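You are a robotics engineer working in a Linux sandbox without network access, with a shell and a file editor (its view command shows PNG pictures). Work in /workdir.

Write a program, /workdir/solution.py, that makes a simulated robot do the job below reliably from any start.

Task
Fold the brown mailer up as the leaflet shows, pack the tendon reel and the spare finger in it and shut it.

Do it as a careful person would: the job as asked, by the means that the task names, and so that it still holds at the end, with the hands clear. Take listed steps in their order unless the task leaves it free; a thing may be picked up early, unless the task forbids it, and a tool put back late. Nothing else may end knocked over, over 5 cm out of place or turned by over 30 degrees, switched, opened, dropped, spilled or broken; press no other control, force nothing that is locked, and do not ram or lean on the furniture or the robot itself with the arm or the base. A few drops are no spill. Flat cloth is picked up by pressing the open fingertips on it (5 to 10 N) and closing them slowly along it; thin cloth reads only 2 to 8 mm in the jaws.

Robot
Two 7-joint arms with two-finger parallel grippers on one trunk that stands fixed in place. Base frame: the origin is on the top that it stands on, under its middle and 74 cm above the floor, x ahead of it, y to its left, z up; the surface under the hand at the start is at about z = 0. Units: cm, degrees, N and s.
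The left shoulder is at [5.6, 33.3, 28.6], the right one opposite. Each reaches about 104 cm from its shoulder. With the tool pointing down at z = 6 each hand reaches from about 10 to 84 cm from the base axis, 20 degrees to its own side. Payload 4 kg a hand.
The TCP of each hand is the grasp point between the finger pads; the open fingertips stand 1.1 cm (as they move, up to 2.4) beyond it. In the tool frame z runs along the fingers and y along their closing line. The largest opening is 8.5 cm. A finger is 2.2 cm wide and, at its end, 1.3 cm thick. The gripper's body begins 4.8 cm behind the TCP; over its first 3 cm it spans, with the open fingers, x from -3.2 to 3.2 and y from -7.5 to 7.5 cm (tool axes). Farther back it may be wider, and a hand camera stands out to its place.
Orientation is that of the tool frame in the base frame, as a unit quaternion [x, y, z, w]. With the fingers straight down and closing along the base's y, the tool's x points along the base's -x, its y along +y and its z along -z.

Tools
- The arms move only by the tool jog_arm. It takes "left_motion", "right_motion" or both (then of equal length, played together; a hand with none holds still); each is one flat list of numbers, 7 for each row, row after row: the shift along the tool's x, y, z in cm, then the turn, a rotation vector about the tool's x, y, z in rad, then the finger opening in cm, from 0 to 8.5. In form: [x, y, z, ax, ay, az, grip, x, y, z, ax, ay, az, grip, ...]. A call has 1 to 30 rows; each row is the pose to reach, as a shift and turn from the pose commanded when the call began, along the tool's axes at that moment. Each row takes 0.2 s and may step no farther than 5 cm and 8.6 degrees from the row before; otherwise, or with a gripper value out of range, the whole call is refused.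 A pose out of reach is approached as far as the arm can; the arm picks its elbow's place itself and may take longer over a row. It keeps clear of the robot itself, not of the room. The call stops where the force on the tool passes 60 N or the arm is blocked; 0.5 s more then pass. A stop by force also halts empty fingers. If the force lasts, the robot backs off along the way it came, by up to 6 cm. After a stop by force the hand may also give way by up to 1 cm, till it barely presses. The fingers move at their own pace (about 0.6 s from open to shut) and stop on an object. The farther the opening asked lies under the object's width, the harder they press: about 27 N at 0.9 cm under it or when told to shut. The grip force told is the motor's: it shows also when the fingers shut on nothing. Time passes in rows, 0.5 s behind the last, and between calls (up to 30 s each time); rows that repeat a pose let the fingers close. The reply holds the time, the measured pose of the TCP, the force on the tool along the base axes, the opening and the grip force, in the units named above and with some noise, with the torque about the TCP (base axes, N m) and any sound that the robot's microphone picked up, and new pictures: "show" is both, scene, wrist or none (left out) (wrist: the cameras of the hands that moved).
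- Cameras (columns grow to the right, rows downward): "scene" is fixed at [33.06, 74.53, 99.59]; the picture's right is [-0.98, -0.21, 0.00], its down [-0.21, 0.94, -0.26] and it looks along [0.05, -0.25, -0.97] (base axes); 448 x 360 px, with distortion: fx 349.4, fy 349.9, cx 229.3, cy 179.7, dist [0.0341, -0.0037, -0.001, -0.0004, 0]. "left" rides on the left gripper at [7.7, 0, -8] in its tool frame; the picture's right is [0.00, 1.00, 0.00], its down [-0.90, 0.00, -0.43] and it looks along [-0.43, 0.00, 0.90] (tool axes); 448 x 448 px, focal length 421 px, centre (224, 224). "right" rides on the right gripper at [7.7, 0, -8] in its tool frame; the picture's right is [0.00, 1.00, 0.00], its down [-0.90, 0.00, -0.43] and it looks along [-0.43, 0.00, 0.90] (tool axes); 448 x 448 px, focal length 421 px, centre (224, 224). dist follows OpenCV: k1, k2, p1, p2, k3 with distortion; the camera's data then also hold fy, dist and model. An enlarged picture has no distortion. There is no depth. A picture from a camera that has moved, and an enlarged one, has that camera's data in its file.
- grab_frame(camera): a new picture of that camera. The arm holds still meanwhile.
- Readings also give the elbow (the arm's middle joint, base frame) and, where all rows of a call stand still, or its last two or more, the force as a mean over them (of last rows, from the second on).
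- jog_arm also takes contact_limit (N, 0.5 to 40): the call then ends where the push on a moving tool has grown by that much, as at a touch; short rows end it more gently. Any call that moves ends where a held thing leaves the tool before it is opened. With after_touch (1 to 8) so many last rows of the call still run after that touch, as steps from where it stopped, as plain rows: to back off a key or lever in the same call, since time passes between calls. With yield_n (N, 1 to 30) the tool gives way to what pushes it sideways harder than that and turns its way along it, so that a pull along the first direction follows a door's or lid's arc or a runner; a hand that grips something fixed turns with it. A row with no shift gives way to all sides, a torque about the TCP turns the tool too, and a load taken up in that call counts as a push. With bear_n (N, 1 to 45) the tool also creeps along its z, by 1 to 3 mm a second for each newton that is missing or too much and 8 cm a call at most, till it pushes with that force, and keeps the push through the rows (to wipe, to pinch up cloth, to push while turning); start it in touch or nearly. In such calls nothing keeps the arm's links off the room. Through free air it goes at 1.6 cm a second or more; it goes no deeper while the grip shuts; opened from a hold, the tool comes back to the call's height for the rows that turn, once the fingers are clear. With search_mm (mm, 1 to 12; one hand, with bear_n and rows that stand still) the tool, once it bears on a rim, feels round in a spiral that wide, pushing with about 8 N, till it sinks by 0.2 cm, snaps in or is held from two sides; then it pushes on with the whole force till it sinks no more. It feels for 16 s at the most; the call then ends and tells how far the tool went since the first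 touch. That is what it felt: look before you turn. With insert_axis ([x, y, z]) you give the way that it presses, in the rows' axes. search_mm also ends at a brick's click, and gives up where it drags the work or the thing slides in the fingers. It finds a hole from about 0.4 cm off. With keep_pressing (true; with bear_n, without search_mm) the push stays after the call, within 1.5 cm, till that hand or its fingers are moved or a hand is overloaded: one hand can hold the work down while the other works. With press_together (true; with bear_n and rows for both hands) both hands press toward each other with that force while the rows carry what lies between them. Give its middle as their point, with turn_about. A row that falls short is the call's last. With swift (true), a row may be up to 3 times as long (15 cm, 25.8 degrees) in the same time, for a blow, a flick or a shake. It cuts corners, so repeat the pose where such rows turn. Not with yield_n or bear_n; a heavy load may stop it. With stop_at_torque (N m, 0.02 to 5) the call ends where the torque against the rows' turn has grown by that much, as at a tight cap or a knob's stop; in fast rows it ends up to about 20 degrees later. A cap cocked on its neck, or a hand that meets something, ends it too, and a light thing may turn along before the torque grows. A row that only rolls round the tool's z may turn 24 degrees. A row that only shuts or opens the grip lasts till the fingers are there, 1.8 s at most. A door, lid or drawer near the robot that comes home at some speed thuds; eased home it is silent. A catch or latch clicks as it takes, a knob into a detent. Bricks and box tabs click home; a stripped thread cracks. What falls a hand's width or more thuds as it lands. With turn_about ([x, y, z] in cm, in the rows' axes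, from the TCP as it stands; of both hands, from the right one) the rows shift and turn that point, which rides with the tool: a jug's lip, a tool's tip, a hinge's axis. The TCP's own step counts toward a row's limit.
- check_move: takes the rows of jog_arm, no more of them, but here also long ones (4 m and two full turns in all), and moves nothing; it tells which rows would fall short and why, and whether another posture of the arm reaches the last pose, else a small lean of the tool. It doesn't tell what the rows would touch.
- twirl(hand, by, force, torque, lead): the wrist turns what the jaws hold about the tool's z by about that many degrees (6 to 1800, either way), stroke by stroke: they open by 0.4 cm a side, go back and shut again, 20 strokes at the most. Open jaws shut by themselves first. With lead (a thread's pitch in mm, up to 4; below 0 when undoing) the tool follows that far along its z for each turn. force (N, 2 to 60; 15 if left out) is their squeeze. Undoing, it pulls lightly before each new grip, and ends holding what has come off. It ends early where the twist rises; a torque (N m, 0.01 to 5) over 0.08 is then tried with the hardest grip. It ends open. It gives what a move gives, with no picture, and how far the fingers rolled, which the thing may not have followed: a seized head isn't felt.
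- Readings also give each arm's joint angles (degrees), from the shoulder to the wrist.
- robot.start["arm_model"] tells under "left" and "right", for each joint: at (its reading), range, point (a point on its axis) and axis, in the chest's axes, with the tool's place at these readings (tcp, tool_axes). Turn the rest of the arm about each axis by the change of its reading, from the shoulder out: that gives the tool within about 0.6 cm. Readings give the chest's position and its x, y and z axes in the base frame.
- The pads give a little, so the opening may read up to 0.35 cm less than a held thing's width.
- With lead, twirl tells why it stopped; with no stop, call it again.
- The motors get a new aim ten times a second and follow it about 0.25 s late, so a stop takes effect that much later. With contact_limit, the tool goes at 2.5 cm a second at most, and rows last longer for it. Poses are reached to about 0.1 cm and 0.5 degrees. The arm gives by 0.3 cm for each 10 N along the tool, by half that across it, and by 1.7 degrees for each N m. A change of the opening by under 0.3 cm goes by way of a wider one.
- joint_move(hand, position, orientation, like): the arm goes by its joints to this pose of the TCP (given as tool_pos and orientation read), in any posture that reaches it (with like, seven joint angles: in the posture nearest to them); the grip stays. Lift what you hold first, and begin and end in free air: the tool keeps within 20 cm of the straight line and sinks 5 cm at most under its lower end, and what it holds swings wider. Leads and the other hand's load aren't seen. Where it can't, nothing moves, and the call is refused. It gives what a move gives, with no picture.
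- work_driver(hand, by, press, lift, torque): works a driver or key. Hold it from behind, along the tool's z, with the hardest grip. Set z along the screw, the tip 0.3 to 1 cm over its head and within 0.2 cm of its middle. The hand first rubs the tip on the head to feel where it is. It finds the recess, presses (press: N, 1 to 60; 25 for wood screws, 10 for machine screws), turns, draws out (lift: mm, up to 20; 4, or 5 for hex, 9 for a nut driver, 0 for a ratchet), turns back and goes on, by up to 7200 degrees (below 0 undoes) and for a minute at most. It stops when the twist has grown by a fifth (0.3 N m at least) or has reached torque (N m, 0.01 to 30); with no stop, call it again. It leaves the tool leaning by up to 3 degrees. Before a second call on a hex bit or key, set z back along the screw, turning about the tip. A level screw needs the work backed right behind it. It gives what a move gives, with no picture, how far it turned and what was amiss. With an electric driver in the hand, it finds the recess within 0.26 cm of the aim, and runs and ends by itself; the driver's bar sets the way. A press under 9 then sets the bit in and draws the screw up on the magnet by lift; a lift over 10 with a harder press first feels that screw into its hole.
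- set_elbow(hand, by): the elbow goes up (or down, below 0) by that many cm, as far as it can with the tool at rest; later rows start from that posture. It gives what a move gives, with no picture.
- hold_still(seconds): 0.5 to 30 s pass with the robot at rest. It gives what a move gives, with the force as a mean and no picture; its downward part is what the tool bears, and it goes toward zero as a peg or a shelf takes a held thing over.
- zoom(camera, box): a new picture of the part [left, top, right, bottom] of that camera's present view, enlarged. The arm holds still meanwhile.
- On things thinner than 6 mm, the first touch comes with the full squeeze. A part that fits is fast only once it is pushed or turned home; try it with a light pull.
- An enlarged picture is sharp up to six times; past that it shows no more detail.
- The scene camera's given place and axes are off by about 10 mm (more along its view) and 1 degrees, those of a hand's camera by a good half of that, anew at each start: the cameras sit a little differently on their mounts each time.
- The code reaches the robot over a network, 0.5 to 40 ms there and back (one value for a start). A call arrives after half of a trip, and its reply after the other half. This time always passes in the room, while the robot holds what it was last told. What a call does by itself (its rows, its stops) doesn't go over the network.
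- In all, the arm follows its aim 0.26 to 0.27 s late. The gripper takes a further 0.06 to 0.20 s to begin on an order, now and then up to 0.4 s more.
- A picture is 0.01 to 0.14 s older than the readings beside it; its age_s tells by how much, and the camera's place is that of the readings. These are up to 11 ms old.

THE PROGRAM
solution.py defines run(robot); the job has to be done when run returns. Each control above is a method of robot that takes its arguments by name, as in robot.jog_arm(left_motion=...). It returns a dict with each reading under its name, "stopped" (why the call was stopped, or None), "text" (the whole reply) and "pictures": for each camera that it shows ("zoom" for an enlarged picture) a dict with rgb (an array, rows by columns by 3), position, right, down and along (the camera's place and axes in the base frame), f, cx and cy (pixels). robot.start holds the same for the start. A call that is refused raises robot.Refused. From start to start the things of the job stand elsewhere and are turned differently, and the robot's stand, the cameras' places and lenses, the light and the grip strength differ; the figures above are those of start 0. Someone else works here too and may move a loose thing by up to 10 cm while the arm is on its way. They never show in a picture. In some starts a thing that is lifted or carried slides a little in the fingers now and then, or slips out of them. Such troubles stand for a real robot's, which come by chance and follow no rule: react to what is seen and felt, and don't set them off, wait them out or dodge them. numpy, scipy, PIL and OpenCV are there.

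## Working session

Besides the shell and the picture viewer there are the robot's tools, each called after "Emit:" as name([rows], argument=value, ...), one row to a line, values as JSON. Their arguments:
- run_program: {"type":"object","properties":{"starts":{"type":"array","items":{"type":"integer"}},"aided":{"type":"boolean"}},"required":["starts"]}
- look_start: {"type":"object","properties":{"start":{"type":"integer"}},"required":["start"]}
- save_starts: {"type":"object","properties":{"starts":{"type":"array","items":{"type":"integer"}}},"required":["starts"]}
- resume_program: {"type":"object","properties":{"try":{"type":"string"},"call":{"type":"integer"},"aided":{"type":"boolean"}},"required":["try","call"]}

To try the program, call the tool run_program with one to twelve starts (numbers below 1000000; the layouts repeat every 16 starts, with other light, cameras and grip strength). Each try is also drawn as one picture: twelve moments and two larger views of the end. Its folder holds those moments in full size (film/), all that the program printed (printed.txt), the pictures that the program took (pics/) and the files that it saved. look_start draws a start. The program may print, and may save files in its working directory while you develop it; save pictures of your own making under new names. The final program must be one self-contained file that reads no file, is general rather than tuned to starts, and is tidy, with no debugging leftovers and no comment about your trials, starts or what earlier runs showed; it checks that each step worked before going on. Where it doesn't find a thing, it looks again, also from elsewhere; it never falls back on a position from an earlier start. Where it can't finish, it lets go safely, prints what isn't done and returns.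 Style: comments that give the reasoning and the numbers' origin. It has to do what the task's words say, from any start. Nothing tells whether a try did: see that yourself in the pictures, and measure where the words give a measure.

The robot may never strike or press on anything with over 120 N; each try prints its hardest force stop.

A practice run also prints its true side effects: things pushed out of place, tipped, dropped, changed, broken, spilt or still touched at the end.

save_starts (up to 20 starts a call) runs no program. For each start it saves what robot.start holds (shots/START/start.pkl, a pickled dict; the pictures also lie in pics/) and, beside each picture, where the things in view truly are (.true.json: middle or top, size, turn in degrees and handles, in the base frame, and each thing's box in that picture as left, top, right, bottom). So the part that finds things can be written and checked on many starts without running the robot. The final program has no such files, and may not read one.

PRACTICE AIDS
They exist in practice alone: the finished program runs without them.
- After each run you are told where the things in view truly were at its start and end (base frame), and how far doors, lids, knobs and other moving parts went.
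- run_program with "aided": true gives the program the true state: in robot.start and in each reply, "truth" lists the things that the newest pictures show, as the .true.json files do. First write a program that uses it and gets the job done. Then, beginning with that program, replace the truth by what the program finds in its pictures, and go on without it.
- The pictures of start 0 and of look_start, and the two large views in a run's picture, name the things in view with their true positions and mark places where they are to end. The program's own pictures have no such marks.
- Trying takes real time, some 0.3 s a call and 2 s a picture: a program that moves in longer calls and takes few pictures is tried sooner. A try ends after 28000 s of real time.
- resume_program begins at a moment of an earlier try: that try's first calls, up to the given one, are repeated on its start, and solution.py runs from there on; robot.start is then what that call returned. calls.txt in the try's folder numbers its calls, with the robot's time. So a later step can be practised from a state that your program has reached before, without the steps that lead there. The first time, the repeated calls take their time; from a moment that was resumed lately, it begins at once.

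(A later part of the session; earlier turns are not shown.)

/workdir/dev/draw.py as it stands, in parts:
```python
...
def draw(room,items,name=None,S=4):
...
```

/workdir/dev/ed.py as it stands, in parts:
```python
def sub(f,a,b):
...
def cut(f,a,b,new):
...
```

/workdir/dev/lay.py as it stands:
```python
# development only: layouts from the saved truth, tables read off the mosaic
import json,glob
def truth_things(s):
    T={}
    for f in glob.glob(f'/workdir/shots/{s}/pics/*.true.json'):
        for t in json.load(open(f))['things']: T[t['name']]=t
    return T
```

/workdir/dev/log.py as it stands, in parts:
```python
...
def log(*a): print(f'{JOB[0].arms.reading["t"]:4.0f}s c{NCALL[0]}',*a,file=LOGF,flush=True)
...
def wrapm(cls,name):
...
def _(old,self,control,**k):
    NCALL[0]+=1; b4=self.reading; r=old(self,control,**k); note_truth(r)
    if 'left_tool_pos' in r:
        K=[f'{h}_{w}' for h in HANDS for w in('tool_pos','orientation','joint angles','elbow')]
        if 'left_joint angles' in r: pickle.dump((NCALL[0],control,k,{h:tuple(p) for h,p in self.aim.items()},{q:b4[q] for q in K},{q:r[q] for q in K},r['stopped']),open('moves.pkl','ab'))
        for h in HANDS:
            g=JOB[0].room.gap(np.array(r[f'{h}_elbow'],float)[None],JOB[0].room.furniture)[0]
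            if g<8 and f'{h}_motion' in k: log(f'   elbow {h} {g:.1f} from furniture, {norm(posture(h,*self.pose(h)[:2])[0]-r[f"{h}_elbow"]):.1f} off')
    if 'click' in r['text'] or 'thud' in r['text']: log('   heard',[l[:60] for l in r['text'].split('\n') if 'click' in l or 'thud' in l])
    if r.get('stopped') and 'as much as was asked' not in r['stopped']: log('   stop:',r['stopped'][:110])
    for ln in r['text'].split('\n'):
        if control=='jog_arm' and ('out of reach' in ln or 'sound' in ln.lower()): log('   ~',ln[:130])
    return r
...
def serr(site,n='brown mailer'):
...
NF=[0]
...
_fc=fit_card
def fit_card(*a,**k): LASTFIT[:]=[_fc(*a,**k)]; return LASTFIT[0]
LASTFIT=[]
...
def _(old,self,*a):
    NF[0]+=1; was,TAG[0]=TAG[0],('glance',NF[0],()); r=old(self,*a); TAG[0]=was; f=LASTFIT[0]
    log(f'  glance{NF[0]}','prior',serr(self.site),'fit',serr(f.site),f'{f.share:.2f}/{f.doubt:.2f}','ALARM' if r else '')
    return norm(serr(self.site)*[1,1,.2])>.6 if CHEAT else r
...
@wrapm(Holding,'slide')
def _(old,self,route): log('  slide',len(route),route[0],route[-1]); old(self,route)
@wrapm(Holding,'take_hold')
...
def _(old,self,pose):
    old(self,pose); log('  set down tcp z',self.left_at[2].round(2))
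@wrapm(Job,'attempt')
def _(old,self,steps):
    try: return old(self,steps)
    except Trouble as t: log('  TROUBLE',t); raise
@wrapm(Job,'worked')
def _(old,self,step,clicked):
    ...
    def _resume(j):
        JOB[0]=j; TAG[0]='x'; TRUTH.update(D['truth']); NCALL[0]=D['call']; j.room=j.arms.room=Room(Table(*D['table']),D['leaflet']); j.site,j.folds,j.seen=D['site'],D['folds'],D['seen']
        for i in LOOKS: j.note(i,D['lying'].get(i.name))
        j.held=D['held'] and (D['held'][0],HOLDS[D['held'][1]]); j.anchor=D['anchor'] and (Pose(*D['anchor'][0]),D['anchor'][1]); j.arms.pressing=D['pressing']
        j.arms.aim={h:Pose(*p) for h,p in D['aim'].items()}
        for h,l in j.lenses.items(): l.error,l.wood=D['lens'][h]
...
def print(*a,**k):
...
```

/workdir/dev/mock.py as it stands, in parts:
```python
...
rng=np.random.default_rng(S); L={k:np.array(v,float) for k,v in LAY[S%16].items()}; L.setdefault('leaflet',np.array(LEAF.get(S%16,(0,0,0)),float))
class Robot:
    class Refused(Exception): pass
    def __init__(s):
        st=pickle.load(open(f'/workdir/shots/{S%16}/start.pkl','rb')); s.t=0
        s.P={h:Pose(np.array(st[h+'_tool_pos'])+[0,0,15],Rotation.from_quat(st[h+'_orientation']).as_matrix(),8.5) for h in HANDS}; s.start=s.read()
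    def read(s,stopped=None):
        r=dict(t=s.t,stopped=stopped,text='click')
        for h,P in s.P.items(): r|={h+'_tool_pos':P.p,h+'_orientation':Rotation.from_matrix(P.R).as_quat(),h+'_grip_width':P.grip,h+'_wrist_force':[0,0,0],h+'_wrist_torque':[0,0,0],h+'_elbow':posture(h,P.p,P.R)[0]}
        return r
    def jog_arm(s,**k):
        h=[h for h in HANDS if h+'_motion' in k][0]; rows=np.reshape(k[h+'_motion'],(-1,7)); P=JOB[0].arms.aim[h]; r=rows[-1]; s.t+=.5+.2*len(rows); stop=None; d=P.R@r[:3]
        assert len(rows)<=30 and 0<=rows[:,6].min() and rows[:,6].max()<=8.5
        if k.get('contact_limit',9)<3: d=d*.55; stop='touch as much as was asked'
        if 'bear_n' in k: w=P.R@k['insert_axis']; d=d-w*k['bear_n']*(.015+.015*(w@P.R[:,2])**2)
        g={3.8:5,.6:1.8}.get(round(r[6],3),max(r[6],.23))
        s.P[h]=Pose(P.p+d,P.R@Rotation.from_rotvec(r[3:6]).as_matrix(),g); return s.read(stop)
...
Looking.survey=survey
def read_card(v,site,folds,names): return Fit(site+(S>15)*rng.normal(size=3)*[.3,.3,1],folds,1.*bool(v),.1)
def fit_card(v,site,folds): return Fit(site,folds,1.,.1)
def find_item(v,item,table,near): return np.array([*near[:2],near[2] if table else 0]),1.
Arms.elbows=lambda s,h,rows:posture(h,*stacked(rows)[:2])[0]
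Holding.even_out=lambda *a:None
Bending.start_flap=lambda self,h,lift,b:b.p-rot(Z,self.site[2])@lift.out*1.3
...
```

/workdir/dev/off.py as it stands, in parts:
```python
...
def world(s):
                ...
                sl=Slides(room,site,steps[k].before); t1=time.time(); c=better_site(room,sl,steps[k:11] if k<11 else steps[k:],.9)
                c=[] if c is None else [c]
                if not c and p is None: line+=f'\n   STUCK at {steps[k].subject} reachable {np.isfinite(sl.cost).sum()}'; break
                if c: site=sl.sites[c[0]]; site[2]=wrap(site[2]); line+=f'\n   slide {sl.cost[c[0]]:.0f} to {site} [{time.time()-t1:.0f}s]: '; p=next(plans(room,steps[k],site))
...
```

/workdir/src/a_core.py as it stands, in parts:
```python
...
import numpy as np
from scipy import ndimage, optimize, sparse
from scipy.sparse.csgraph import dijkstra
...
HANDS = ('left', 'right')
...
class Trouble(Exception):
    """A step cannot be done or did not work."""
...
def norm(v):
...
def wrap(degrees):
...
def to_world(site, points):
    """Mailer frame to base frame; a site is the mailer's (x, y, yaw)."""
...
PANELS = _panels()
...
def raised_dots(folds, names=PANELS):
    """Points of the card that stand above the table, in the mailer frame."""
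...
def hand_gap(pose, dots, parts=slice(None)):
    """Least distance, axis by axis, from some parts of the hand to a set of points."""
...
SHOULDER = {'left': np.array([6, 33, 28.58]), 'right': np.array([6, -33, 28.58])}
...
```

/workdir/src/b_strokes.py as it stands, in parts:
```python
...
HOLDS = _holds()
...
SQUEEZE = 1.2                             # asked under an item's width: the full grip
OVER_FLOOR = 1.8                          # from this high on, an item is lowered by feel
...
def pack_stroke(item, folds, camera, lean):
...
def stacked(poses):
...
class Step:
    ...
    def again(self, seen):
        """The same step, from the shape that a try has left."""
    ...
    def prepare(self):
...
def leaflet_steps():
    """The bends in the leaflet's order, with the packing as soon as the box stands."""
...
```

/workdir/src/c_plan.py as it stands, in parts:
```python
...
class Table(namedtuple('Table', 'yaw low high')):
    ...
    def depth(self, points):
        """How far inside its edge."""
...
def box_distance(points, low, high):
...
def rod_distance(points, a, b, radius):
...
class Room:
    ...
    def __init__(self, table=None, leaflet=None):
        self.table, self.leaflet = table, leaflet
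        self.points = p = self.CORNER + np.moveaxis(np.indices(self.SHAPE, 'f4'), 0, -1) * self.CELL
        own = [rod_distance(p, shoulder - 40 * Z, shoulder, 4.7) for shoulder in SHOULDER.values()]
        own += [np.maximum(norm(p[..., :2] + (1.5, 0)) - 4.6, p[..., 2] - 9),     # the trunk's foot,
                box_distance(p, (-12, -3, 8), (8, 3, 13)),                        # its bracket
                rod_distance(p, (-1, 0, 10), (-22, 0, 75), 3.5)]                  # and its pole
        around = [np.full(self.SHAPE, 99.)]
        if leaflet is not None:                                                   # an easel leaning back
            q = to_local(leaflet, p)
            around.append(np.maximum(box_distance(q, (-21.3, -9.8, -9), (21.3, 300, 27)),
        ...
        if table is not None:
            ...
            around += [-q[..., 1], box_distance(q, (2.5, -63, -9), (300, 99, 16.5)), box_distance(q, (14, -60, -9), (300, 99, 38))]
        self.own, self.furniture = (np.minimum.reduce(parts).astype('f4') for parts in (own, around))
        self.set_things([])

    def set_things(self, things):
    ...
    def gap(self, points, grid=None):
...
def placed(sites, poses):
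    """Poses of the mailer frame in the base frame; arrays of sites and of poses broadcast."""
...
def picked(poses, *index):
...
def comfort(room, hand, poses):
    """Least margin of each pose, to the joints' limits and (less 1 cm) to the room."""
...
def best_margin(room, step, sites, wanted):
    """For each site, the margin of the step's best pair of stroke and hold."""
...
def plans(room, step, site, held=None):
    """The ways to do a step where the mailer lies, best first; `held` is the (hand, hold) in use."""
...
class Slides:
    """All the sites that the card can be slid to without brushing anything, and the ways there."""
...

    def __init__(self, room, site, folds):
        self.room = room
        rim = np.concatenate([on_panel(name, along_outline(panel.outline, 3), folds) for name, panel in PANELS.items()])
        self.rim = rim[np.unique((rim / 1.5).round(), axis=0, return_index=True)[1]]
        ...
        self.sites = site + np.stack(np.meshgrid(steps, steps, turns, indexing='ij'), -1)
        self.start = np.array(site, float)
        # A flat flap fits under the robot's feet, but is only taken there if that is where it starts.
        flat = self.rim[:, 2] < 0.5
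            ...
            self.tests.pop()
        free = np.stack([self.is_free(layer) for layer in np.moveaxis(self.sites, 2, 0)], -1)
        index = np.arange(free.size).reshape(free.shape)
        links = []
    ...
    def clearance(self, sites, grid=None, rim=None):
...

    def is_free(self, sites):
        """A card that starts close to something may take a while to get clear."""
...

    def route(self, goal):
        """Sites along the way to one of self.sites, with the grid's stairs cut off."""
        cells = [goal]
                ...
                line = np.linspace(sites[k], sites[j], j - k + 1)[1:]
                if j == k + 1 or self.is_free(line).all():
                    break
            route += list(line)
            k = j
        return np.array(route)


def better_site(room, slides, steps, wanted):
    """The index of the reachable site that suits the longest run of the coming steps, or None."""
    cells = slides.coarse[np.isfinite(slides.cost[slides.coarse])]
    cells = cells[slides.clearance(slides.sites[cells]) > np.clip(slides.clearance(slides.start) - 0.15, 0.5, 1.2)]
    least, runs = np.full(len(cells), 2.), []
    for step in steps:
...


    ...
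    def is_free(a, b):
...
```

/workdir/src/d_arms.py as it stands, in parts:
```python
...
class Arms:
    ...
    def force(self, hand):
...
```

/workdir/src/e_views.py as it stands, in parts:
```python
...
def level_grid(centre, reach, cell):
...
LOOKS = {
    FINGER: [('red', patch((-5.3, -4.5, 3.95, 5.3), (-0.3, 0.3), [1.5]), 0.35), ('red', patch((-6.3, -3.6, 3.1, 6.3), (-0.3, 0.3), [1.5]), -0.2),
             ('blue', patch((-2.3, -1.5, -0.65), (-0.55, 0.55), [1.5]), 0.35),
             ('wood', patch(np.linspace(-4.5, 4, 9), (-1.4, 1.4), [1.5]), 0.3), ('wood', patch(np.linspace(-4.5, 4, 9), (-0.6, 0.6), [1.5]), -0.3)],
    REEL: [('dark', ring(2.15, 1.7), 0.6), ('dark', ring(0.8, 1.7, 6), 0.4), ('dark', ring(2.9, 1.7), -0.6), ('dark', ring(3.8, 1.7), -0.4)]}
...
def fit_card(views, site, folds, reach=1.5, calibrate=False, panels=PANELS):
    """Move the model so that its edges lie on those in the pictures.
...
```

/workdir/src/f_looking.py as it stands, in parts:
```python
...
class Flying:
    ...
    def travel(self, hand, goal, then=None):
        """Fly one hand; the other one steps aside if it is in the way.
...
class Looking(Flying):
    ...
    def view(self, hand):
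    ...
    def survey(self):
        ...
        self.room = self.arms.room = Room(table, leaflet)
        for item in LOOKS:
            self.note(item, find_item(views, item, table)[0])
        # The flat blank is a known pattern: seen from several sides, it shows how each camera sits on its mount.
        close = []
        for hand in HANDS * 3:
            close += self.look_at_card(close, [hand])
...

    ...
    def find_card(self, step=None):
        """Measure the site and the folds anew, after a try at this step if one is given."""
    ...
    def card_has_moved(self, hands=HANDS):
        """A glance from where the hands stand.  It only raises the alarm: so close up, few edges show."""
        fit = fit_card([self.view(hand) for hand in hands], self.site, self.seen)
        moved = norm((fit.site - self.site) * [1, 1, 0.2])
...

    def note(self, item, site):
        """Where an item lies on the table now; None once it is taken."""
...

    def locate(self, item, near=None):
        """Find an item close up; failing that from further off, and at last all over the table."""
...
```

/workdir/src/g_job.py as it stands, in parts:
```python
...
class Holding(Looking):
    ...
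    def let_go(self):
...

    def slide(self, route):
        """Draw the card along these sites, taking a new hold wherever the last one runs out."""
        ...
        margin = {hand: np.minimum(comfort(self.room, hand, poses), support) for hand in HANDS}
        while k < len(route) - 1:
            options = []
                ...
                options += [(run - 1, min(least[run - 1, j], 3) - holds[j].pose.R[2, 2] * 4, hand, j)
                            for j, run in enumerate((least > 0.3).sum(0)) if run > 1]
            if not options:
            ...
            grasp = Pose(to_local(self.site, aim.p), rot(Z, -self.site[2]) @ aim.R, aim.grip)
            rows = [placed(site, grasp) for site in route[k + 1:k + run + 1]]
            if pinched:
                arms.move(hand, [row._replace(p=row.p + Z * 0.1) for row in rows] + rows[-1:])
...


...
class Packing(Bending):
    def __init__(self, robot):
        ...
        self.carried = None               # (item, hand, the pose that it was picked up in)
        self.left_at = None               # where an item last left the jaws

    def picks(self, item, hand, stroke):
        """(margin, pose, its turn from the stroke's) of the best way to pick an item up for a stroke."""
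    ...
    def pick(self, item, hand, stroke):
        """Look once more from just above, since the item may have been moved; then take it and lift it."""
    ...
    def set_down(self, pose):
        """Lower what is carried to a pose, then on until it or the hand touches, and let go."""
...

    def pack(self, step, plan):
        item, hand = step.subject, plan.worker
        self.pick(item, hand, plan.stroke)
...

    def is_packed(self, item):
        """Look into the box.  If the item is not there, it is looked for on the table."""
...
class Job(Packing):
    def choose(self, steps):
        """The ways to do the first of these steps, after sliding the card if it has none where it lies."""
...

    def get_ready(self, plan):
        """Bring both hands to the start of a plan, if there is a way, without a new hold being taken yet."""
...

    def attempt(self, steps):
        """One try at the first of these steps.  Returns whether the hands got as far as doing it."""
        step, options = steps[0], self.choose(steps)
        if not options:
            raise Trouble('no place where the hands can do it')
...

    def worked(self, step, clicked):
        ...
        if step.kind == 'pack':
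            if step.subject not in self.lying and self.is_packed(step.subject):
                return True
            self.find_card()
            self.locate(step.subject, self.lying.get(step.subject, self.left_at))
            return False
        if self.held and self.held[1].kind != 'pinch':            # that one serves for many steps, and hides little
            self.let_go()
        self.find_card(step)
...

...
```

View /workdir/v/a.png

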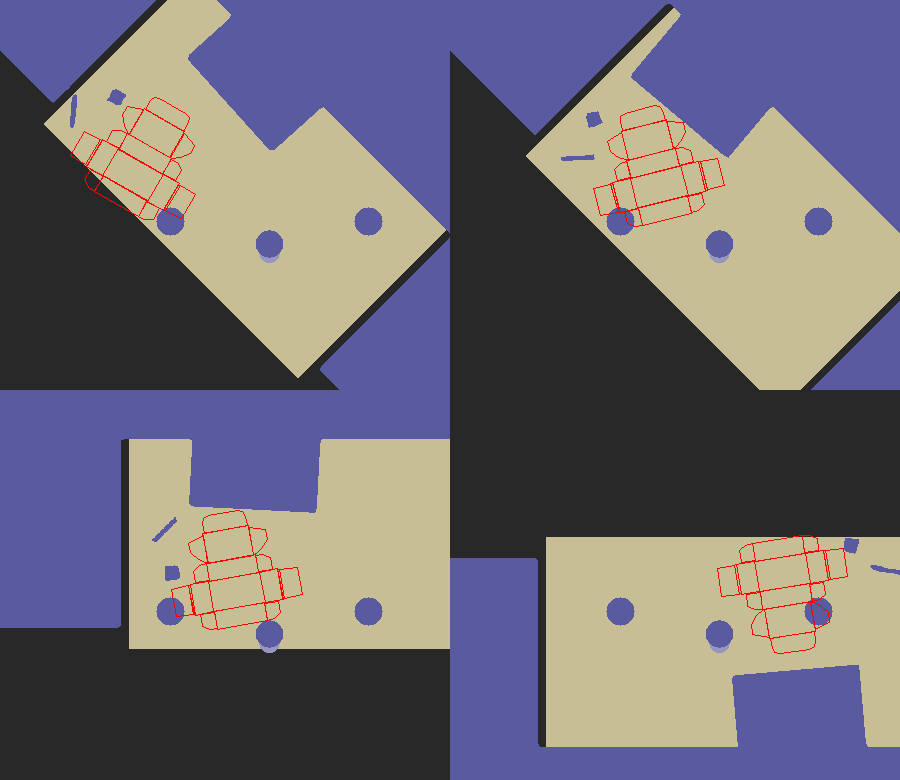

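```bash
cd /workdir; python - <<'E'
import sys; sys.path.insert(0,'dev')
from ed import *
cut('src/f_looking.py','        fit = fit_card([self.view(hand) for hand in hands], self.site, self.seen)','    def note(self, item, site):','''        views = [self.view(hand) for hand in hands]
        here, elsewhere = (fit_card(views, self.site, self.seen, reach) for reach in (0, 1.5))
        moved = norm((here.site - self.site) * [1, 1, 0.2])
        return here.doubt < 9 and (here.share < max(0.6, elsewhere.share - 0.1) or moved > 0.6)

''')
E
cat dev/ed.py; sed -n '/def card_has_moved/,/def note/p' src/f_looking.py
cat > /tmp/d2.py <<'E'
import sys
sys.argv=['x']
exec(open('/workdir/dev/off.py').read().split("if __name__")[0]); exec(open('/workdir/dev/draw.py').read())
steps=[s for s in leaflet_steps() if s.kind!='pack']
room,site,things=world(13)
for th in (things,[]):
    room.set_things(th); sl=Slides(room,site,steps[1].before); ok=np.isfinite(sl.cost); S=sl.sites[ok]; S[:,2]=wrap(S[:,2])
    print(len(th),ok.sum(),S.min(0),S.max(0),[t[2] for t in sl.tests])
    c=better_site(room,sl,steps[1:11],.9); print(c and sl.sites[c], c and sl.cost[c])
    m=best_margin(room,steps[1],S[:3000],0); print(m.max(),S[m.argmax()])
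E
python /tmp/d2.py
```

```text
def sub(f,a,b):
    f='/workdir/'+f; s=open(f).read(); assert s.count(a)==1,(f,s.count(a),a); open(f,'w').write(s.replace(a,b))
def cut(f,a,b,new):
    f='/workdir/'+f; s=open(f).read(); assert s.count(a)==1,(f,s.count(a),a); i=s.index(a); j=s.index(b,i) if b else len(s); open(f,'w').write(s[:i]+new+s[j:])
    def card_has_moved(self, hands=HANDS):
        """A glance from where the hands stand.  It only raises the alarm: so close up, few edges show."""
        views = [self.view(hand) for hand in hands]
        here, elsewhere = (fit_card(views, self.site, self.seen, reach) for reach in (0, 1.5))
        moved = norm((here.site - self.site) * [1, 1, 0.2])
        return here.doubt < 9 and (here.share < max(0.6, elsewhere.share - 0.1) or moved > 0.6)

    def note(self, item, site):
2 302 [  8.5   0.9 -95. ] [ 16.5  14.9 -30. ] [np.float32(0.009987667), np.float32(1.9116765)]
None None
1.8459566537149699 [  8.5  12.9 -75. ]
0 50647 [  -2.5  -21.1 -180. ] [ 34.5  40.9 175. ] [np.float32(0.009987667), np.float32(1.9116765)]
[ 27.5 -10.1 110. ] 51.75517243930364
2.043379783630371 [  -1.5    5.9 -145. ]
```

```bash
cd /workdir; python - <<'E'
import sys; sys.path.insert(0,'dev')
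from ed import *
f='src/c_plan.py'
cut(f,'        own = [rod_distance(p, shoulder','        around = [np.full','''        columns = [rod_distance(p, shoulder - 40 * Z, shoulder, 4.7) for shoulder in SHOULDER.values()]
        trunk = [np.maximum(norm(p[..., :2] + (1.5, 0)) - 4.6, p[..., 2] - 9),    # its foot,
                 box_distance(p, (-12, -3, 8), (8, 3, 13)),                       # its bracket
                 rod_distance(p, (-1, 0, 10), (-22, 0, 75), 3.5)]                 # and its pole
''')
sub(f,'self.own, self.furniture = (np.minimum.reduce(parts).astype(\'f4\') for parts in (own, around))',
 'self.trunk, self.own, self.furniture = (np.minimum.reduce(parts).astype(\'f4\')\n                                                for parts in (trunk, trunk + columns, around))')
sub(f,'def __init__(self, room, site, folds):\n        self.room = room\n        rim','def __init__(self, room, site, folds, tight=False):\n        self.room = room\n        rim')
cut(f,"        # A flat flap fits under the robot's feet","        free = np.stack([self.is_free","""        # A flat flap fits under an arm's column, but is only taken there if it starts there or room is tight.
        flat = self.rim[:, 2] < 0.5
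        tight = tight or (flat.any() and self.clearance(self.start, room.own, self.rim[flat]) < 0.15)
        parts = (room.around, self.rim), (room.own, self.rim[~flat]), (room.trunk if tight else room.own, self.rim[flat])
        self.tests = [(grid, rim, self.clearance(self.start, grid, rim) - 0.15) for grid, rim in parts if len(rim)]
""")
sub(f,"""    cells = slides.coarse[np.isfinite(slides.cost[slides.coarse])]
    cells = cells[slides.clearance(slides.sites[cells]) > np.clip(slides.clearance(slides.start) - 0.15, 0.5, 1.2)]
""","""    cells = np.nonzero(np.isfinite(slides.cost))[0]
    cells = cells if len(cells) < 1500 else np.intersect1d(cells, slides.coarse)
    cells = cells[slides.clearance(slides.sites[cells]) > np.clip(slides.clearance(slides.start) - 0.15, 0.5, 1.2)]
""")
f='dev/off.py'
sub(f,"                c=[] if c is None else [c]\n","""                if c is None and p is None:
                    sl=Slides(room,site,steps[k].before,True); c=better_site(room,sl,steps[k:11] if k<11 else steps[k:],.9); line+=' TIGHT'
                if c is None and p is None:
                    room.set_things([]); sl=Slides(room,site,steps[k].before,True); c=better_site(room,sl,steps[k:11] if k<11 else steps[k:],.9); line+=' PARK'
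                c=[] if c is None else [c]
""")
E
(OMP_NUM_THREADS=1 python dev/off.py 13 > /tmp/o1.txt 2>&1 &) ; OMP_NUM_THREADS=1 python dev/off.py 12 > /tmp/o2.txt 2>&1; sleep 20; cat /tmp/o1.txt /tmp/o2.txt
```

```text
best possible [6.6, 6.7, 1.8, 2.5, 2.3, 2.5, 2.3, 2.1, 1.2, 2.1, 1.2, 1.8, 1.8, 2.7, 2.6]
== layout 13 [ 12.5  10.9 -80. ]
 0r0.3
   slide 12 to [ 14.5   4.9 -35. ] [1s]:  1r0.9 2l1.8 TIGHT
   slide 73 to [ 29.5 -22.1 135. ] [21s]:  3r2.5 4r1.9
   slide 40 to [ 29.5 -40.1 -75. ] [4s]:  5r1.1 6r1.9 7r1.6 8r1.1 9l1.8 10l0.9
   slide 37 to [ 17.5 -10.1 -45. ] [19s]:  11r1.5 12r1.5 13l2.7 14l2.6   (112s)
best possible [6.6, 6.7, 1.8, 2.5, 2.3, 2.5, 2.3, 2.1, 1.2, 2.1, 1.2, 1.8, 1.8, 2.7, 2.6]
== layout 12 [ 17.5  20.1 -76. ]
 0r2.3 TIGHT PARK
   slide 32 to [32.5 26.1 34. ] [33s]:  1l1.8 2l1.8 TIGHT
   slide 31 to [ 23.5  47.1 -56. ] [13s]:  3l2.4 4l1.8
   slide 10 to [ 14.5  44.1 -56. ] [1s]:  5r1.1 6r1.1 7r1.1
   slide 38 to [  29.5   17.1 -126. ] [2s]:  8r1.2 9l2.1 10l0.9
   slide 18 to [  14.5   20.1 -106. ] [7s]:  11l1.7 12l1.8 13r1.0
   slide 11 to [  23.5   26.1 -106. ] [4s]:  14r1.1   (142s)
```

```bash
cd /workdir; python - <<'E'
import sys; sys.path.insert(0,'dev')
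from ed import *
f='src/g_job.py'
sub(f,"""        self.left_at = None               # where an item last left the jaws
""","""        self.left_at = None               # where an item last left the jaws
        self.packed = []
""")
sub(f,"""    def pack(self, step, plan):
""","""    def set_aside(self, item, swept):
        \"\"\"Take an item to a free spot of the table, well away from these points.\"\"\"
        stroke = [pose for pose, _ in pack_stroke(item, {}, item.camera, 0)]
        hand = max(HANDS, key=lambda hand: self.picks(item, hand, stroke)[0])
        spots = level_grid((15, 0), 75, 4).reshape(-1, 3)
        spots = spots[(self.room.table.depth(spots) > 10) & (self.room.gap(spots + Z) > 10)]
        sites = np.concatenate([spots + Z * yaw for yaw in range(0, 360, 45)])
        poses = placed(sites, stroke[-1]._replace(p=stroke[-1].p - (*item.place, 0), grip=np.full(len(sites), item.size[1] - SQUEEZE)))
        away = spatial.KDTree(swept[:, :2]).query(sites[:, :2])[0]
        margin = np.minimum(comfort(self.room, hand, poses), 2)
        pose = picked(poses, np.argmax(np.minimum(away, 22) + 15 * margin - 0.05 * norm(poses.p - SHOULDER[hand])))
        self.pick(item, hand, stroke)
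        if not self.travel(hand, pose._replace(p=pose.p + Z * 7), then=stacked([pose])):
            raise Trouble(f'no free way to set the {item.name} aside')
        self.set_down(pose)
        self.locate(item, self.left_at)

    def pack(self, step, plan):
""")
cut(f,"    def choose(self, steps):","    def get_ready(self, plan):","""    def clear_the_way(self, steps):
        \"\"\"Set aside the items that keep the card from a site for the first of these steps.\"\"\"
        self.room.set_things([])
        slides = Slides(self.room, self.site, self.folds, tight=True)
        cell = better_site(self.room, slides, steps, 0.9)
        self.note(None, None)
        if cell is not None:
            swept = to_world(slides.route(cell)[:, None], slides.rim).reshape(-1, 3)
            for item, site in self.lying.items():
                if norm((swept - site)[:, :2]).min() < 13:
                    self.set_aside(item, swept)

    def reposition(self, steps, needed):
        \"\"\"Slide the card to a better site; if that is needed, also by a tighter way or to a poorer one.\"\"\"
        for tight, ahead, wanted in [(False, steps, 0.9)] + needed * [(True, steps, 0.9), (True, steps[:1], 0.25)]:
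            slides = Slides(self.room, self.site, self.folds, tight)
            cell = better_site(self.room, slides, ahead, wanted)
            if cell is not None:
                if slides.cost[cell] > 0:
                    self.slide(slides.route(cell))
                    self.find_card()
                return True
        return False

    def choose(self, steps):
        \"\"\"The ways to do the first of these steps, after sliding the card if it has none where it lies.\"\"\"
        step = steps[0]
        if step.kind != 'pack':                                   # until then the items are in the way of some sites
            steps = list(itertools.takewhile(lambda later: later.kind != 'pack', steps))
        for later in steps:
            if later.kind == 'pack':
                later.limit = {hand: np.array([min(self.picks(later.subject, hand, stroke)[0] * 3, 3) for stroke in later.prepare().strokes])
                               for hand in HANDS}
        plan = next(plans(self.room, step, self.site, self.held), None)
        if plan is None or plan.margin < (0.8 if self.folds else 0.2):
            self.let_go()
            if not self.reposition(steps, plan is None) and plan is None:
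                self.clear_the_way(steps)
                self.reposition(steps, True)
        return list(itertools.islice(plans(self.room, step, self.site, self.held), 0, 24, 6))

""")
sub(f,"""        step, options = steps[0], self.choose(steps)
""","""        for item in LOOKS:
            if item not in self.lying and item not in self.packed:
                self.locate(item, self.left_at)
        step, options = steps[0], self.choose(steps)
""")
cut(f,"            if step.subject not in self.lying and self.is_packed(step.subject):","        if self.held and self.held[1].kind != 'pinch':","""            if step.subject not in self.lying and self.is_packed(step.subject):
                self.packed.append(step.subject)
                return True
            self.find_card()
            self.locate(step.subject, self.lying.get(step.subject, self.left_at))
            return False
""")
sub('src/a_core.py','from scipy import ndimage, optimize, sparse','from scipy import ndimage, sparse, spatial')
sub('dev/log.py',"        j.held=D['held']","        j.packed=[i for i in LOOKS if i not in j.lying]\n        j.held=D['held']")
sub('dev/log.py',"""    old(self,pose); log('  set down tcp z',self.left_at[2].round(2))""","""    h=self.carried[1]; t=self.arms.touch
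    def tt(*a,**k):
        b=self.arms.force(h); r=t(*a,**k); log('  touch',r,'z',self.arms.pose(h).p[2].round(2),'of',(pose.p[2]-OVER_FLOOR).round(2),b,self.arms.force(h)); return r
    self.arms.touch=tt
    try: old(self,pose)
    finally: del self.arms.touch
@wrapm(Packing,'set_aside')
def _(old,self,item,swept): log('  set aside',item.name); old(self,item,swept); log('  now at',self.lying[item])""")
sub('dev/log.py',"""r=old(self,*a); TAG[0]=was; f=LASTFIT[0]
    log(f'  glance{NF[0]}','prior',serr(self.site),'fit',serr(f.site),f'{f.share:.2f}/{f.doubt:.2f}','ALARM' if r else '')""","""r=old(self,*a); TAG[0]=was; f,g=LASTFIT[-2:]
    log(f'  glance{NF[0]}','prior',serr(self.site),'fit',serr(f.site),f'{f.share:.2f}/{f.doubt:.2f} free {g.share:.2f}','ALARM' if r else '')""")
sub('dev/log.py',"LASTFIT[:]=[_fc(*a,**k)]; return LASTFIT[0]","LASTFIT[:]=LASTFIT[-1:]+[_fc(*a,**k)]; return LASTFIT[-1]")
sub('dev/mock.py',"def fit_card(v,site,folds):","def fit_card(v,site,folds,reach=0):")
sub('dev/mock.py',"def read_card(v,site,folds,names)","def read_card(v,site,folds,names=None)")
sub('dev/mock.py',"Holding.even_out","Arms.raise_elbow=lambda *a:None\nHolding.even_out")
E
grep -n "optimize" src/*; ./build && (OMP_NUM_THREADS=1 python dev/mock.py 12 > /tmp/o1.txt 2>&1 &) ; python - <<'E'
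import glob
exec(''.join(open(f).read() for f in sorted(glob.glob('/workdir/src/[abc]_*.py'))))
S=leaflet_steps()
for k in (8,10):
    side=S[k].subject
    st=S[k].again({f'{side} outer wall':90,f'{side} wall top':90,f'{side} inner wall':90}); st.prepare(); print(st.title,len(st.strokes),st.stroke_room.round(1))
    st=S[k].again({f'{side} outer wall':49,f'{side} wall top':70,f'{side} inner wall':14}); st.prepare(); print(st.title,len(st.strokes),len(st.holds))
E
OMP_NUM_THREADS=1 python dev/mock.py 13; sleep 5; cat /tmp/o1.txt
```

```text
press the right tab home 16 [1.7 2.9 0.5 2.3 2.7 2.9 0.6 2.6 1.7 2.9 0.5 2.3 3.  2.9 2.8 2.6]
roll in and lock the right side 24 16
press the left tab home 16 [1.7 2.9 0.5 2.3 2.7 2.9 0.6 2.6 1.7 2.9 0.5 2.3 3.  2.9 2.8 2.6]
roll in and lock the left side 24 12
Traceback (most recent call last):
  File "/workdir/dev/mock.py", line 49, in <module>
    print(S,end=' '); run(Robot()); print('  ',f'{time.time()-T0:.0f}s cpu, sim {JOB[0].arms.reading["t"]:.0f}s, calls {NCALL[0]}')
    ~~~~~^^^^^^^^^^^
  File "log.py", line 138, in print
  File "log.py", line 7, in log
    def __init__(s):
    
AttributeError: 'NoneType' object has no attribute 'arms'Traceback (most recent call last):
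  File "/workdir/dev/mock.py", line 49, in <module>
    print(S,end=' '); run(Robot()); print('  ',f'{time.time()-T0:.0f}s cpu, sim {JOB[0].arms.reading["t"]:.0f}s, calls {NCALL[0]}')
    ~~~~~^^^^^^^^^^^
  File "log.py", line 138, in print
  File "log.py", line 7, in log
    def __init__(s):
    
AttributeError: 'NoneType' object has no attribute 'arms'
```

```bash
cd /workdir; sed -i "s/^print(S,end=' '); run(Robot()); print('  ',/run(Robot()); _print(S,'  ',/" dev/mock.py; (OMP_NUM_THREADS=1 python dev/mock.py 12 > /tmp/o1.txt 2>&1 &) ; OMP_NUM_THREADS=1 python dev/mock.py 13; sleep 25; cat /tmp/o1.txt; for s in 12 13; do grep -v "glance\|find\|hold \|bend " /tmp/mock/$s/log.txt | cut -c1-150; done
```

```text
Giving up: it failed time and again. Not done: raise the back wall; set the back wall upright; fold in the lef
13    369s cpu, sim 107s, calls 48
   2s c0    heard ['click']
   5s c1    heard ['click']
  10s c2    heard ['click']
  11s c3    heard ['click']
  13s c4    heard ['click']
  16s c5    heard ['click']
  17s c6    heard ['click']
calibration views 6
  20s c7    heard ['click']
  22s c8    heard ['click']
  22s c8 survey [ 17.5  20.1 -76. ] [0. 0. 0.] Table(yaw=-135, low=array([-65.5, -26. ]), high=array([54.5, 44. ])) [  47.7    7.7 -130. ] [(array([ 2
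  22s c8 == 0 raise the front wall [6s] [ 17.5  20.1 -76. ]
  25s c9    heard ['click']
  31s c10    heard ['click']
  32s c11    heard ['click']
  34s c12    heard ['click']
  36s c13    heard ['click']
  37s c14    heard ['click']
  39s c15    heard ['click']
  46s c16    heard ['click']
  47s c17    heard ['click']
  49s c18    heard ['click']
  50s c19    heard ['click']
  51s c20    heard ['click']
  54s c21    heard ['click']
  56s c22    heard ['click']
  57s c23    heard ['click']
  59s c24    heard ['click']
  59s c24 == 1 raise the back wall [12s] [ 17.5  20.1 -76. ]
  59s c24   slide 32 [ 17.5  20.1 -76. ] [23.5  5.1 54. ]
  65s c25    heard ['click']
  69s c26    heard ['click']
  70s c27    heard ['click']
  72s c28    heard ['click']
  78s c29    heard ['click']
  79s c30    heard ['click']
  81s c31    heard ['click']
  82s c32    heard ['click']
  83s c33    heard ['click']
  84s c34    heard ['click']
  85s c35    heard ['click']
  87s c36    heard ['click']
  88s c37    heard ['click']
  88s c37   TROUBLE no hand can slide the card any further
  90s c38    heard ['click']
  91s c39    heard ['click']
  92s c40    heard ['click']
  94s c41    heard ['click']
  97s c42    heard ['click']
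  97s c42   NOT DONE
  97s c42 PRINT Trying again to raise the back wall: no hand can slide the card any further.
  97s c42   slide 4 [23.5   9.1  45.43] [23.5   6.1  55.43]
  97s c42   TROUBLE no hand can slide the card any further
  98s c43    heard ['click']
  99s c44    heard ['click']
  99s c44   NOT DONE
  99s c44 PRINT Trying again to raise the back wall: no hand can slide the card any further.
  99s c44   slide 4 [23.5   9.1  45.43] [23.5   6.1  55.43]
  99s c44   TROUBLE no hand can slide the card any further
  99s c45    heard ['click']
 100s c46    heard ['click']
 100s c46   NOT DONE
 100s c46 PRINT Trying again to raise the back wall: no hand can slide the card any further.
 100s c46   slide 4 [23.5   9.1  45.43] [23.5   6.1  55.43]
 100s c46   TROUBLE no hand can slide the card any further
 101s c47    heard ['click']
 101s c48    heard ['click']
 101s c48   NOT DONE
 101s c48 PRINT Trying again to raise the back wall: no hand can slide the card any further.
 101s c48   slide 4 [23.5   9.1  45.43] [23.5   6.1  55.43]
 101s c48   TROUBLE no hand can slide the card any further
 102s c49    heard ['click']
 103s c50    heard ['click']
 103s c50   NOT DONE
 103s c50 PRINT Trying again to raise the back wall: no hand can slide the card any further.
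 103s c50   slide 4 [23.5   9.1  45.43] [23.5   6.1  55.43]
 103s c50   TROUBLE no hand can slide the card any further
 103s c51    heard ['click']
 104s c52    heard ['click']
 104s c52   NOT DONE
 104s c52 PRINT Trying again to raise the back wall: no hand can slide the card any further.
 104s c52   slide 4 [23.5   9.1  45.43] [23.5   6.1  55.43]
 104s c52   TROUBLE no hand can slide the card any further
 105s c53    heard ['click']
 106s c54    heard ['click']
 106s c54   NOT DONE
 106s c54 PRINT Trying again to raise the back wall: no hand can slide the card any further.
   4s c0    heard ['click']
   6s c1    heard ['click']
   8s c2    heard ['click']
  11s c3    heard ['click']
  14s c4    heard ['click']
  17s c5    heard ['click']
calibration views 6
  19s c6    heard ['click']
  21s c7    heard ['click']
  21s c7 survey [ 12.5  10.9 -80. ] [0. 0. 0.] Table(yaw=-90, low=array([-47. ,  -6.5]), high=array([73. , 63.5])) [ 49.2   5.1 -93. ] [(array([ 33., 
  21s c7 == 0 raise the front wall [6s] [ 12.5  10.9 -80. ]
  24s c8    heard ['click']
  27s c9    heard ['click']
  29s c10    heard ['click']
  30s c11    heard ['click']
  32s c12    heard ['click']
  34s c13    heard ['click']
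  36s c14    heard ['click']
  43s c15    heard ['click']
  44s c16    heard ['click']
  46s c17    heard ['click']
  47s c18    heard ['click']
  48s c19    heard ['click']
  50s c20    heard ['click']
  52s c21    heard ['click']
  54s c22    heard ['click']
  57s c23    heard ['click']
  57s c23 == 1 raise the back wall [12s] [ 12.5  10.9 -80. ]
  57s c23   slide 10 [ 12.5  10.9 -80. ] [ 14.5   4.9 -35. ]
  61s c24    heard ['click']
  62s c25    heard ['click']
  63s c26    heard ['click']
  65s c27    heard ['click']
  66s c28    heard ['click']
  67s c29    heard ['click']
  67s c29   TROUBLE no hand can slide the card any further
  69s c30    heard ['click']
  70s c31    heard ['click']
  72s c32    heard ['click']
  74s c33    heard ['click']
  77s c34    heard ['click']
  77s c34   NOT DONE
  77s c34 PRINT Trying again to raise the back wall: no hand can slide the card any further.
  77s c34   slide 7 [ 12.93   8.76 -65.  ] [ 14.93   3.76 -35.  ]
  77s c34   TROUBLE no hand can slide the card any further
  78s c35    heard ['click']
  81s c36    heard ['click']
  81s c36   NOT DONE
  81s c36 PRINT Trying again to raise the back wall: no hand can slide the card any further.
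  81s c36   slide 7 [ 12.93   8.76 -65.  ] [ 14.93   3.76 -35.  ]
  81s c36   TROUBLE no hand can slide the card any further
  82s c37    heard ['click']
  86s c38    heard ['click']
  86s c38   NOT DONE
  86s c38 PRINT Trying again to raise the back wall: no hand can slide the card any further.
  86s c38   slide 7 [ 12.93   8.76 -65.  ] [ 14.93   3.76 -35.  ]
  86s c38   TROUBLE no hand can slide the card any further
  86s c39    heard ['click']
  90s c40    heard ['click']
  90s c40   NOT DONE
  90s c40 PRINT Trying again to raise the back wall: no hand can slide the card any further.
  90s c40   slide 7 [ 12.93   8.76 -65.  ] [ 14.93   3.76 -35.  ]
  90s c40   TROUBLE no hand can slide the card any further
  90s c41    heard ['click']
  94s c42    heard ['click']
  94s c42   NOT DONE
  94s c42 PRINT Trying again to raise the back wall: no hand can slide the card any further.
  94s c42   slide 7 [ 12.93   8.76 -65.  ] [ 14.93   3.76 -35.  ]
  94s c42   TROUBLE no hand can slide the card any further
  95s c43    heard ['click']
  98s c44    heard ['click']
  98s c44   NOT DONE
  98s c44 PRINT Trying again to raise the back wall: no hand can slide the card any further.
  98s c44   slide 7 [ 12.93   8.76 -65.  ] [ 14.93   3.76 -35.  ]
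  98s c44   TROUBLE no hand can slide the card any further
  99s c45    heard ['click']
 102s c46    heard ['click']
 102s c46   NOT DONE
 102s c46 PRINT Trying again to raise the back wall: no hand can slide the card any further.
 102s c46   slide 7 [ 12.93   8.76 -65.  ] [ 14.93   3.76 -35.  ]
 102s c46   TROUBLE no hand can slide the card any further
 103s c47    heard ['click']
 107s c48    heard ['click']
 107s c48   NOT DONE
 107s c48 PRINT Trying again to raise the back wall: no hand can slide the card any further.
 107s c48 end [369s] 
```

```bash
cd /workdir; pkill -f mock.py; sed -i "s/text='click')/text='click'*('side' in STEP[0]))/; s/^class Robot:/STEP=['']\nclass Robot:/" dev/mock.py; cat >> /tmp/add.txt <<'E'
E
python - <<'E'
import sys; sys.path.insert(0,'dev')
from ed import *
sub('dev/mock.py',"NT=[0]\n","NT=[0]\n@wrapm(Job,'attempt')\ndef _(old,self,steps):\n    STEP[0]=steps[0].title; return old(self,steps)\n")
sub('dev/log.py',"    if 'click' in r['text'] or 'thud' in r['text']:","    if len(r['text'])>9 and ('click' in r['text'] or 'thud' in r['text']):")
f='src/c_plan.py'
sub(f,"""        self.start = np.array(site, float)
""","""        self.start, self.pinched = np.array(site, float), 'front wall' in folds
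        dots, unheld = raised_dots(folds), raised_dots(folds, set(PANELS) - {'front wall'})
        self.holds = [hold for hold in HOLDS if hold.kind in (('pinch',) if self.pinched else ('base', 'flap'))
                      and min(hand_gap(hold.pose._replace(grip=hold.hover.grip), dots, slice(2, None)),
                              hand_gap(hold.pose, unheld), hand_gap(hold.hover, dots)) > 0.4]
""")
sub(f,"""        free = np.stack([self.is_free(layer) for layer in np.moveaxis(self.sites, 2, 0)], -1)
""","""        free = np.stack([self.is_clear(layer) for layer in np.moveaxis(self.sites, 2, 0)], -1)
        regions = ndimage.label(np.tile(free, 3), np.ones((3, 3, 3)))[0]      # three times round, as yaws wrap
        free = (regions == regions[self.REACH, self.REACH, len(turns)]).reshape(*free.shape[:2], 3, -1).any(2) & free
        free[free] = self.can_hold(self.sites[free])
""")
sub(f,"    def is_free(self, sites):","    def is_clear(self, sites):")
sub(f,"""    def route(self, goal):
""","""    def hold_margin(self, hand, hold, sites):
        poses = placed(sites, hold.pose._replace(grip=np.full(len(sites), hold.pose.grip)))
        support = 9 if self.pinched else self.room.table.depth(poses.p + poses.R[..., 2] * 2) - 4.5
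        return np.minimum(comfort(self.room, hand, poses), support)

    def can_hold(self, sites):
        found = norm((sites - self.start) * [1, 1, 0.2]) < 0.1
        for hold, hand in itertools.product(sorted(self.holds, key=lambda hold: hold.pose.R[2, 2]), HANDS):
            if not found.all():
                found[~found] = self.hold_margin(hand, hold, sites[~found]) > 0.8
        return found

    def route(self, goal):
""")
sub(f,"if j == k + 1 or self.is_free(line).all():","if j == k + 1 or (self.is_clear(line).all() and self.can_hold(line).all()):")
sub(f,"""            route += list(line)
""","""            route += list(np.linspace(sites[k], sites[j], 3 * (j - k) + 1)[1:])
""")
f='src/g_job.py'
cut(f,"    def slide(self, route):","        while k < len(route) - 1:","""    def slide(self, slides, goal):
        \"\"\"Draw the card to another site, taking a new hold wherever the last one runs out.\"\"\"
        arms, route, holds, k = self.arms, slides.route(goal), slides.holds, 0
        poses = placed(route[:, None], stacked([hold.pose for hold in holds]))
        margin = {hand: np.transpose([slides.hold_margin(hand, hold, route) for hold in holds]) for hand in HANDS}
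""")
sub(f,"enumerate((least > 0.3).sum(0))","enumerate((least > 0.1).sum(0))")
sub(f,"rows = [placed(site, grasp) for site in route[k + 1:k + run + 1]]\n            if pinched:","rows = [placed(site, grasp) for site in route[k + run:k:-3][::-1]]\n            if slides.pinched:")
sub(f,"self.slide(slides.route(cell))","self.slide(slides, cell)")
sub('dev/log.py',"def _(old,self,route): log('  slide',len(route),route[0],route[-1]); old(self,route)","def _(old,self,sl,c): log('  slide',sl.cost[c].round(),sl.start,sl.sites[c]); old(self,sl,c)")
E
(OMP_NUM_THREADS=1 python dev/off.py 13 > /tmp/o1.txt 2>&1 &) ; OMP_NUM_THREADS=1 python dev/off.py 12 > /tmp/o2.txt 2>&1; sleep 20; cat /tmp/o1.txt /tmp/o2.txt
```

```text
best possible [6.6, 6.7, 1.8, 2.5, 2.3, 2.5, 2.3, 2.1, 1.2, 2.1, 1.2, 1.8, 1.8, 2.7, 2.6]
== layout 12 [ 17.5  20.1 -76. ]
 0r2.3 TIGHT PARK
   slide 32 to [32.5 26.1 34. ] [39s]:  1l1.8 2l1.8 TIGHT
   slide 31 to [ 23.5  47.1 -56. ] [17s]:  3l2.4 4l1.8
   slide 8 to [ 17.5  44.1 -66. ] [1s]:  5r1.0 6r1.3 7r1.3
   slide 38 to [29.5 23.1 24. ] [2s]:  8l1.2 9r2.1 10r1.2
   slide 29 to [ 29.5  41.1 134. ] [7s]:  11l1.5 12l1.7
   slide 16 to [29.5 41.1 54. ] [2s]:  13l2.7 14l2.6   (158s)
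```

```bash
cd /workdir; (OMP_NUM_THREADS=1 timeout 560 python dev/mock.py 12 > /tmp/o2.txt 2>&1 &); sleep 45; cat /tmp/o1.txt
```

```text
best possible [6.6, 6.7, 1.8, 2.5, 2.3, 2.5, 2.3, 2.1, 1.2, 2.1, 1.2, 1.8, 1.8, 2.7, 2.6]
== layout 13 [ 12.5  10.9 -80. ]
 0r0.3 TIGHT PARK
   slide 11 to [ 15.5  10.9 -30. ] [27s]:  1l1.3 2l1.8 TIGHT
   slide 71 to [ 21.5 -16.1 120. ] [20s]:  3r1.9 4r1.2
   slide 45 to [ 30.5 -34.1 -90. ] [5s]:  5r2.2 6r1.9 7r2.1
   slide 6 to [ 30.5 -34.1 -60. ] [4s]:  8r0.9 9l1.9 10l1.2
   slide 27 to [ 18.5 -13.1 -50. ] [18s]:  11r1.5 12r1.4 13l2.0 14l2.3   (179s)
```

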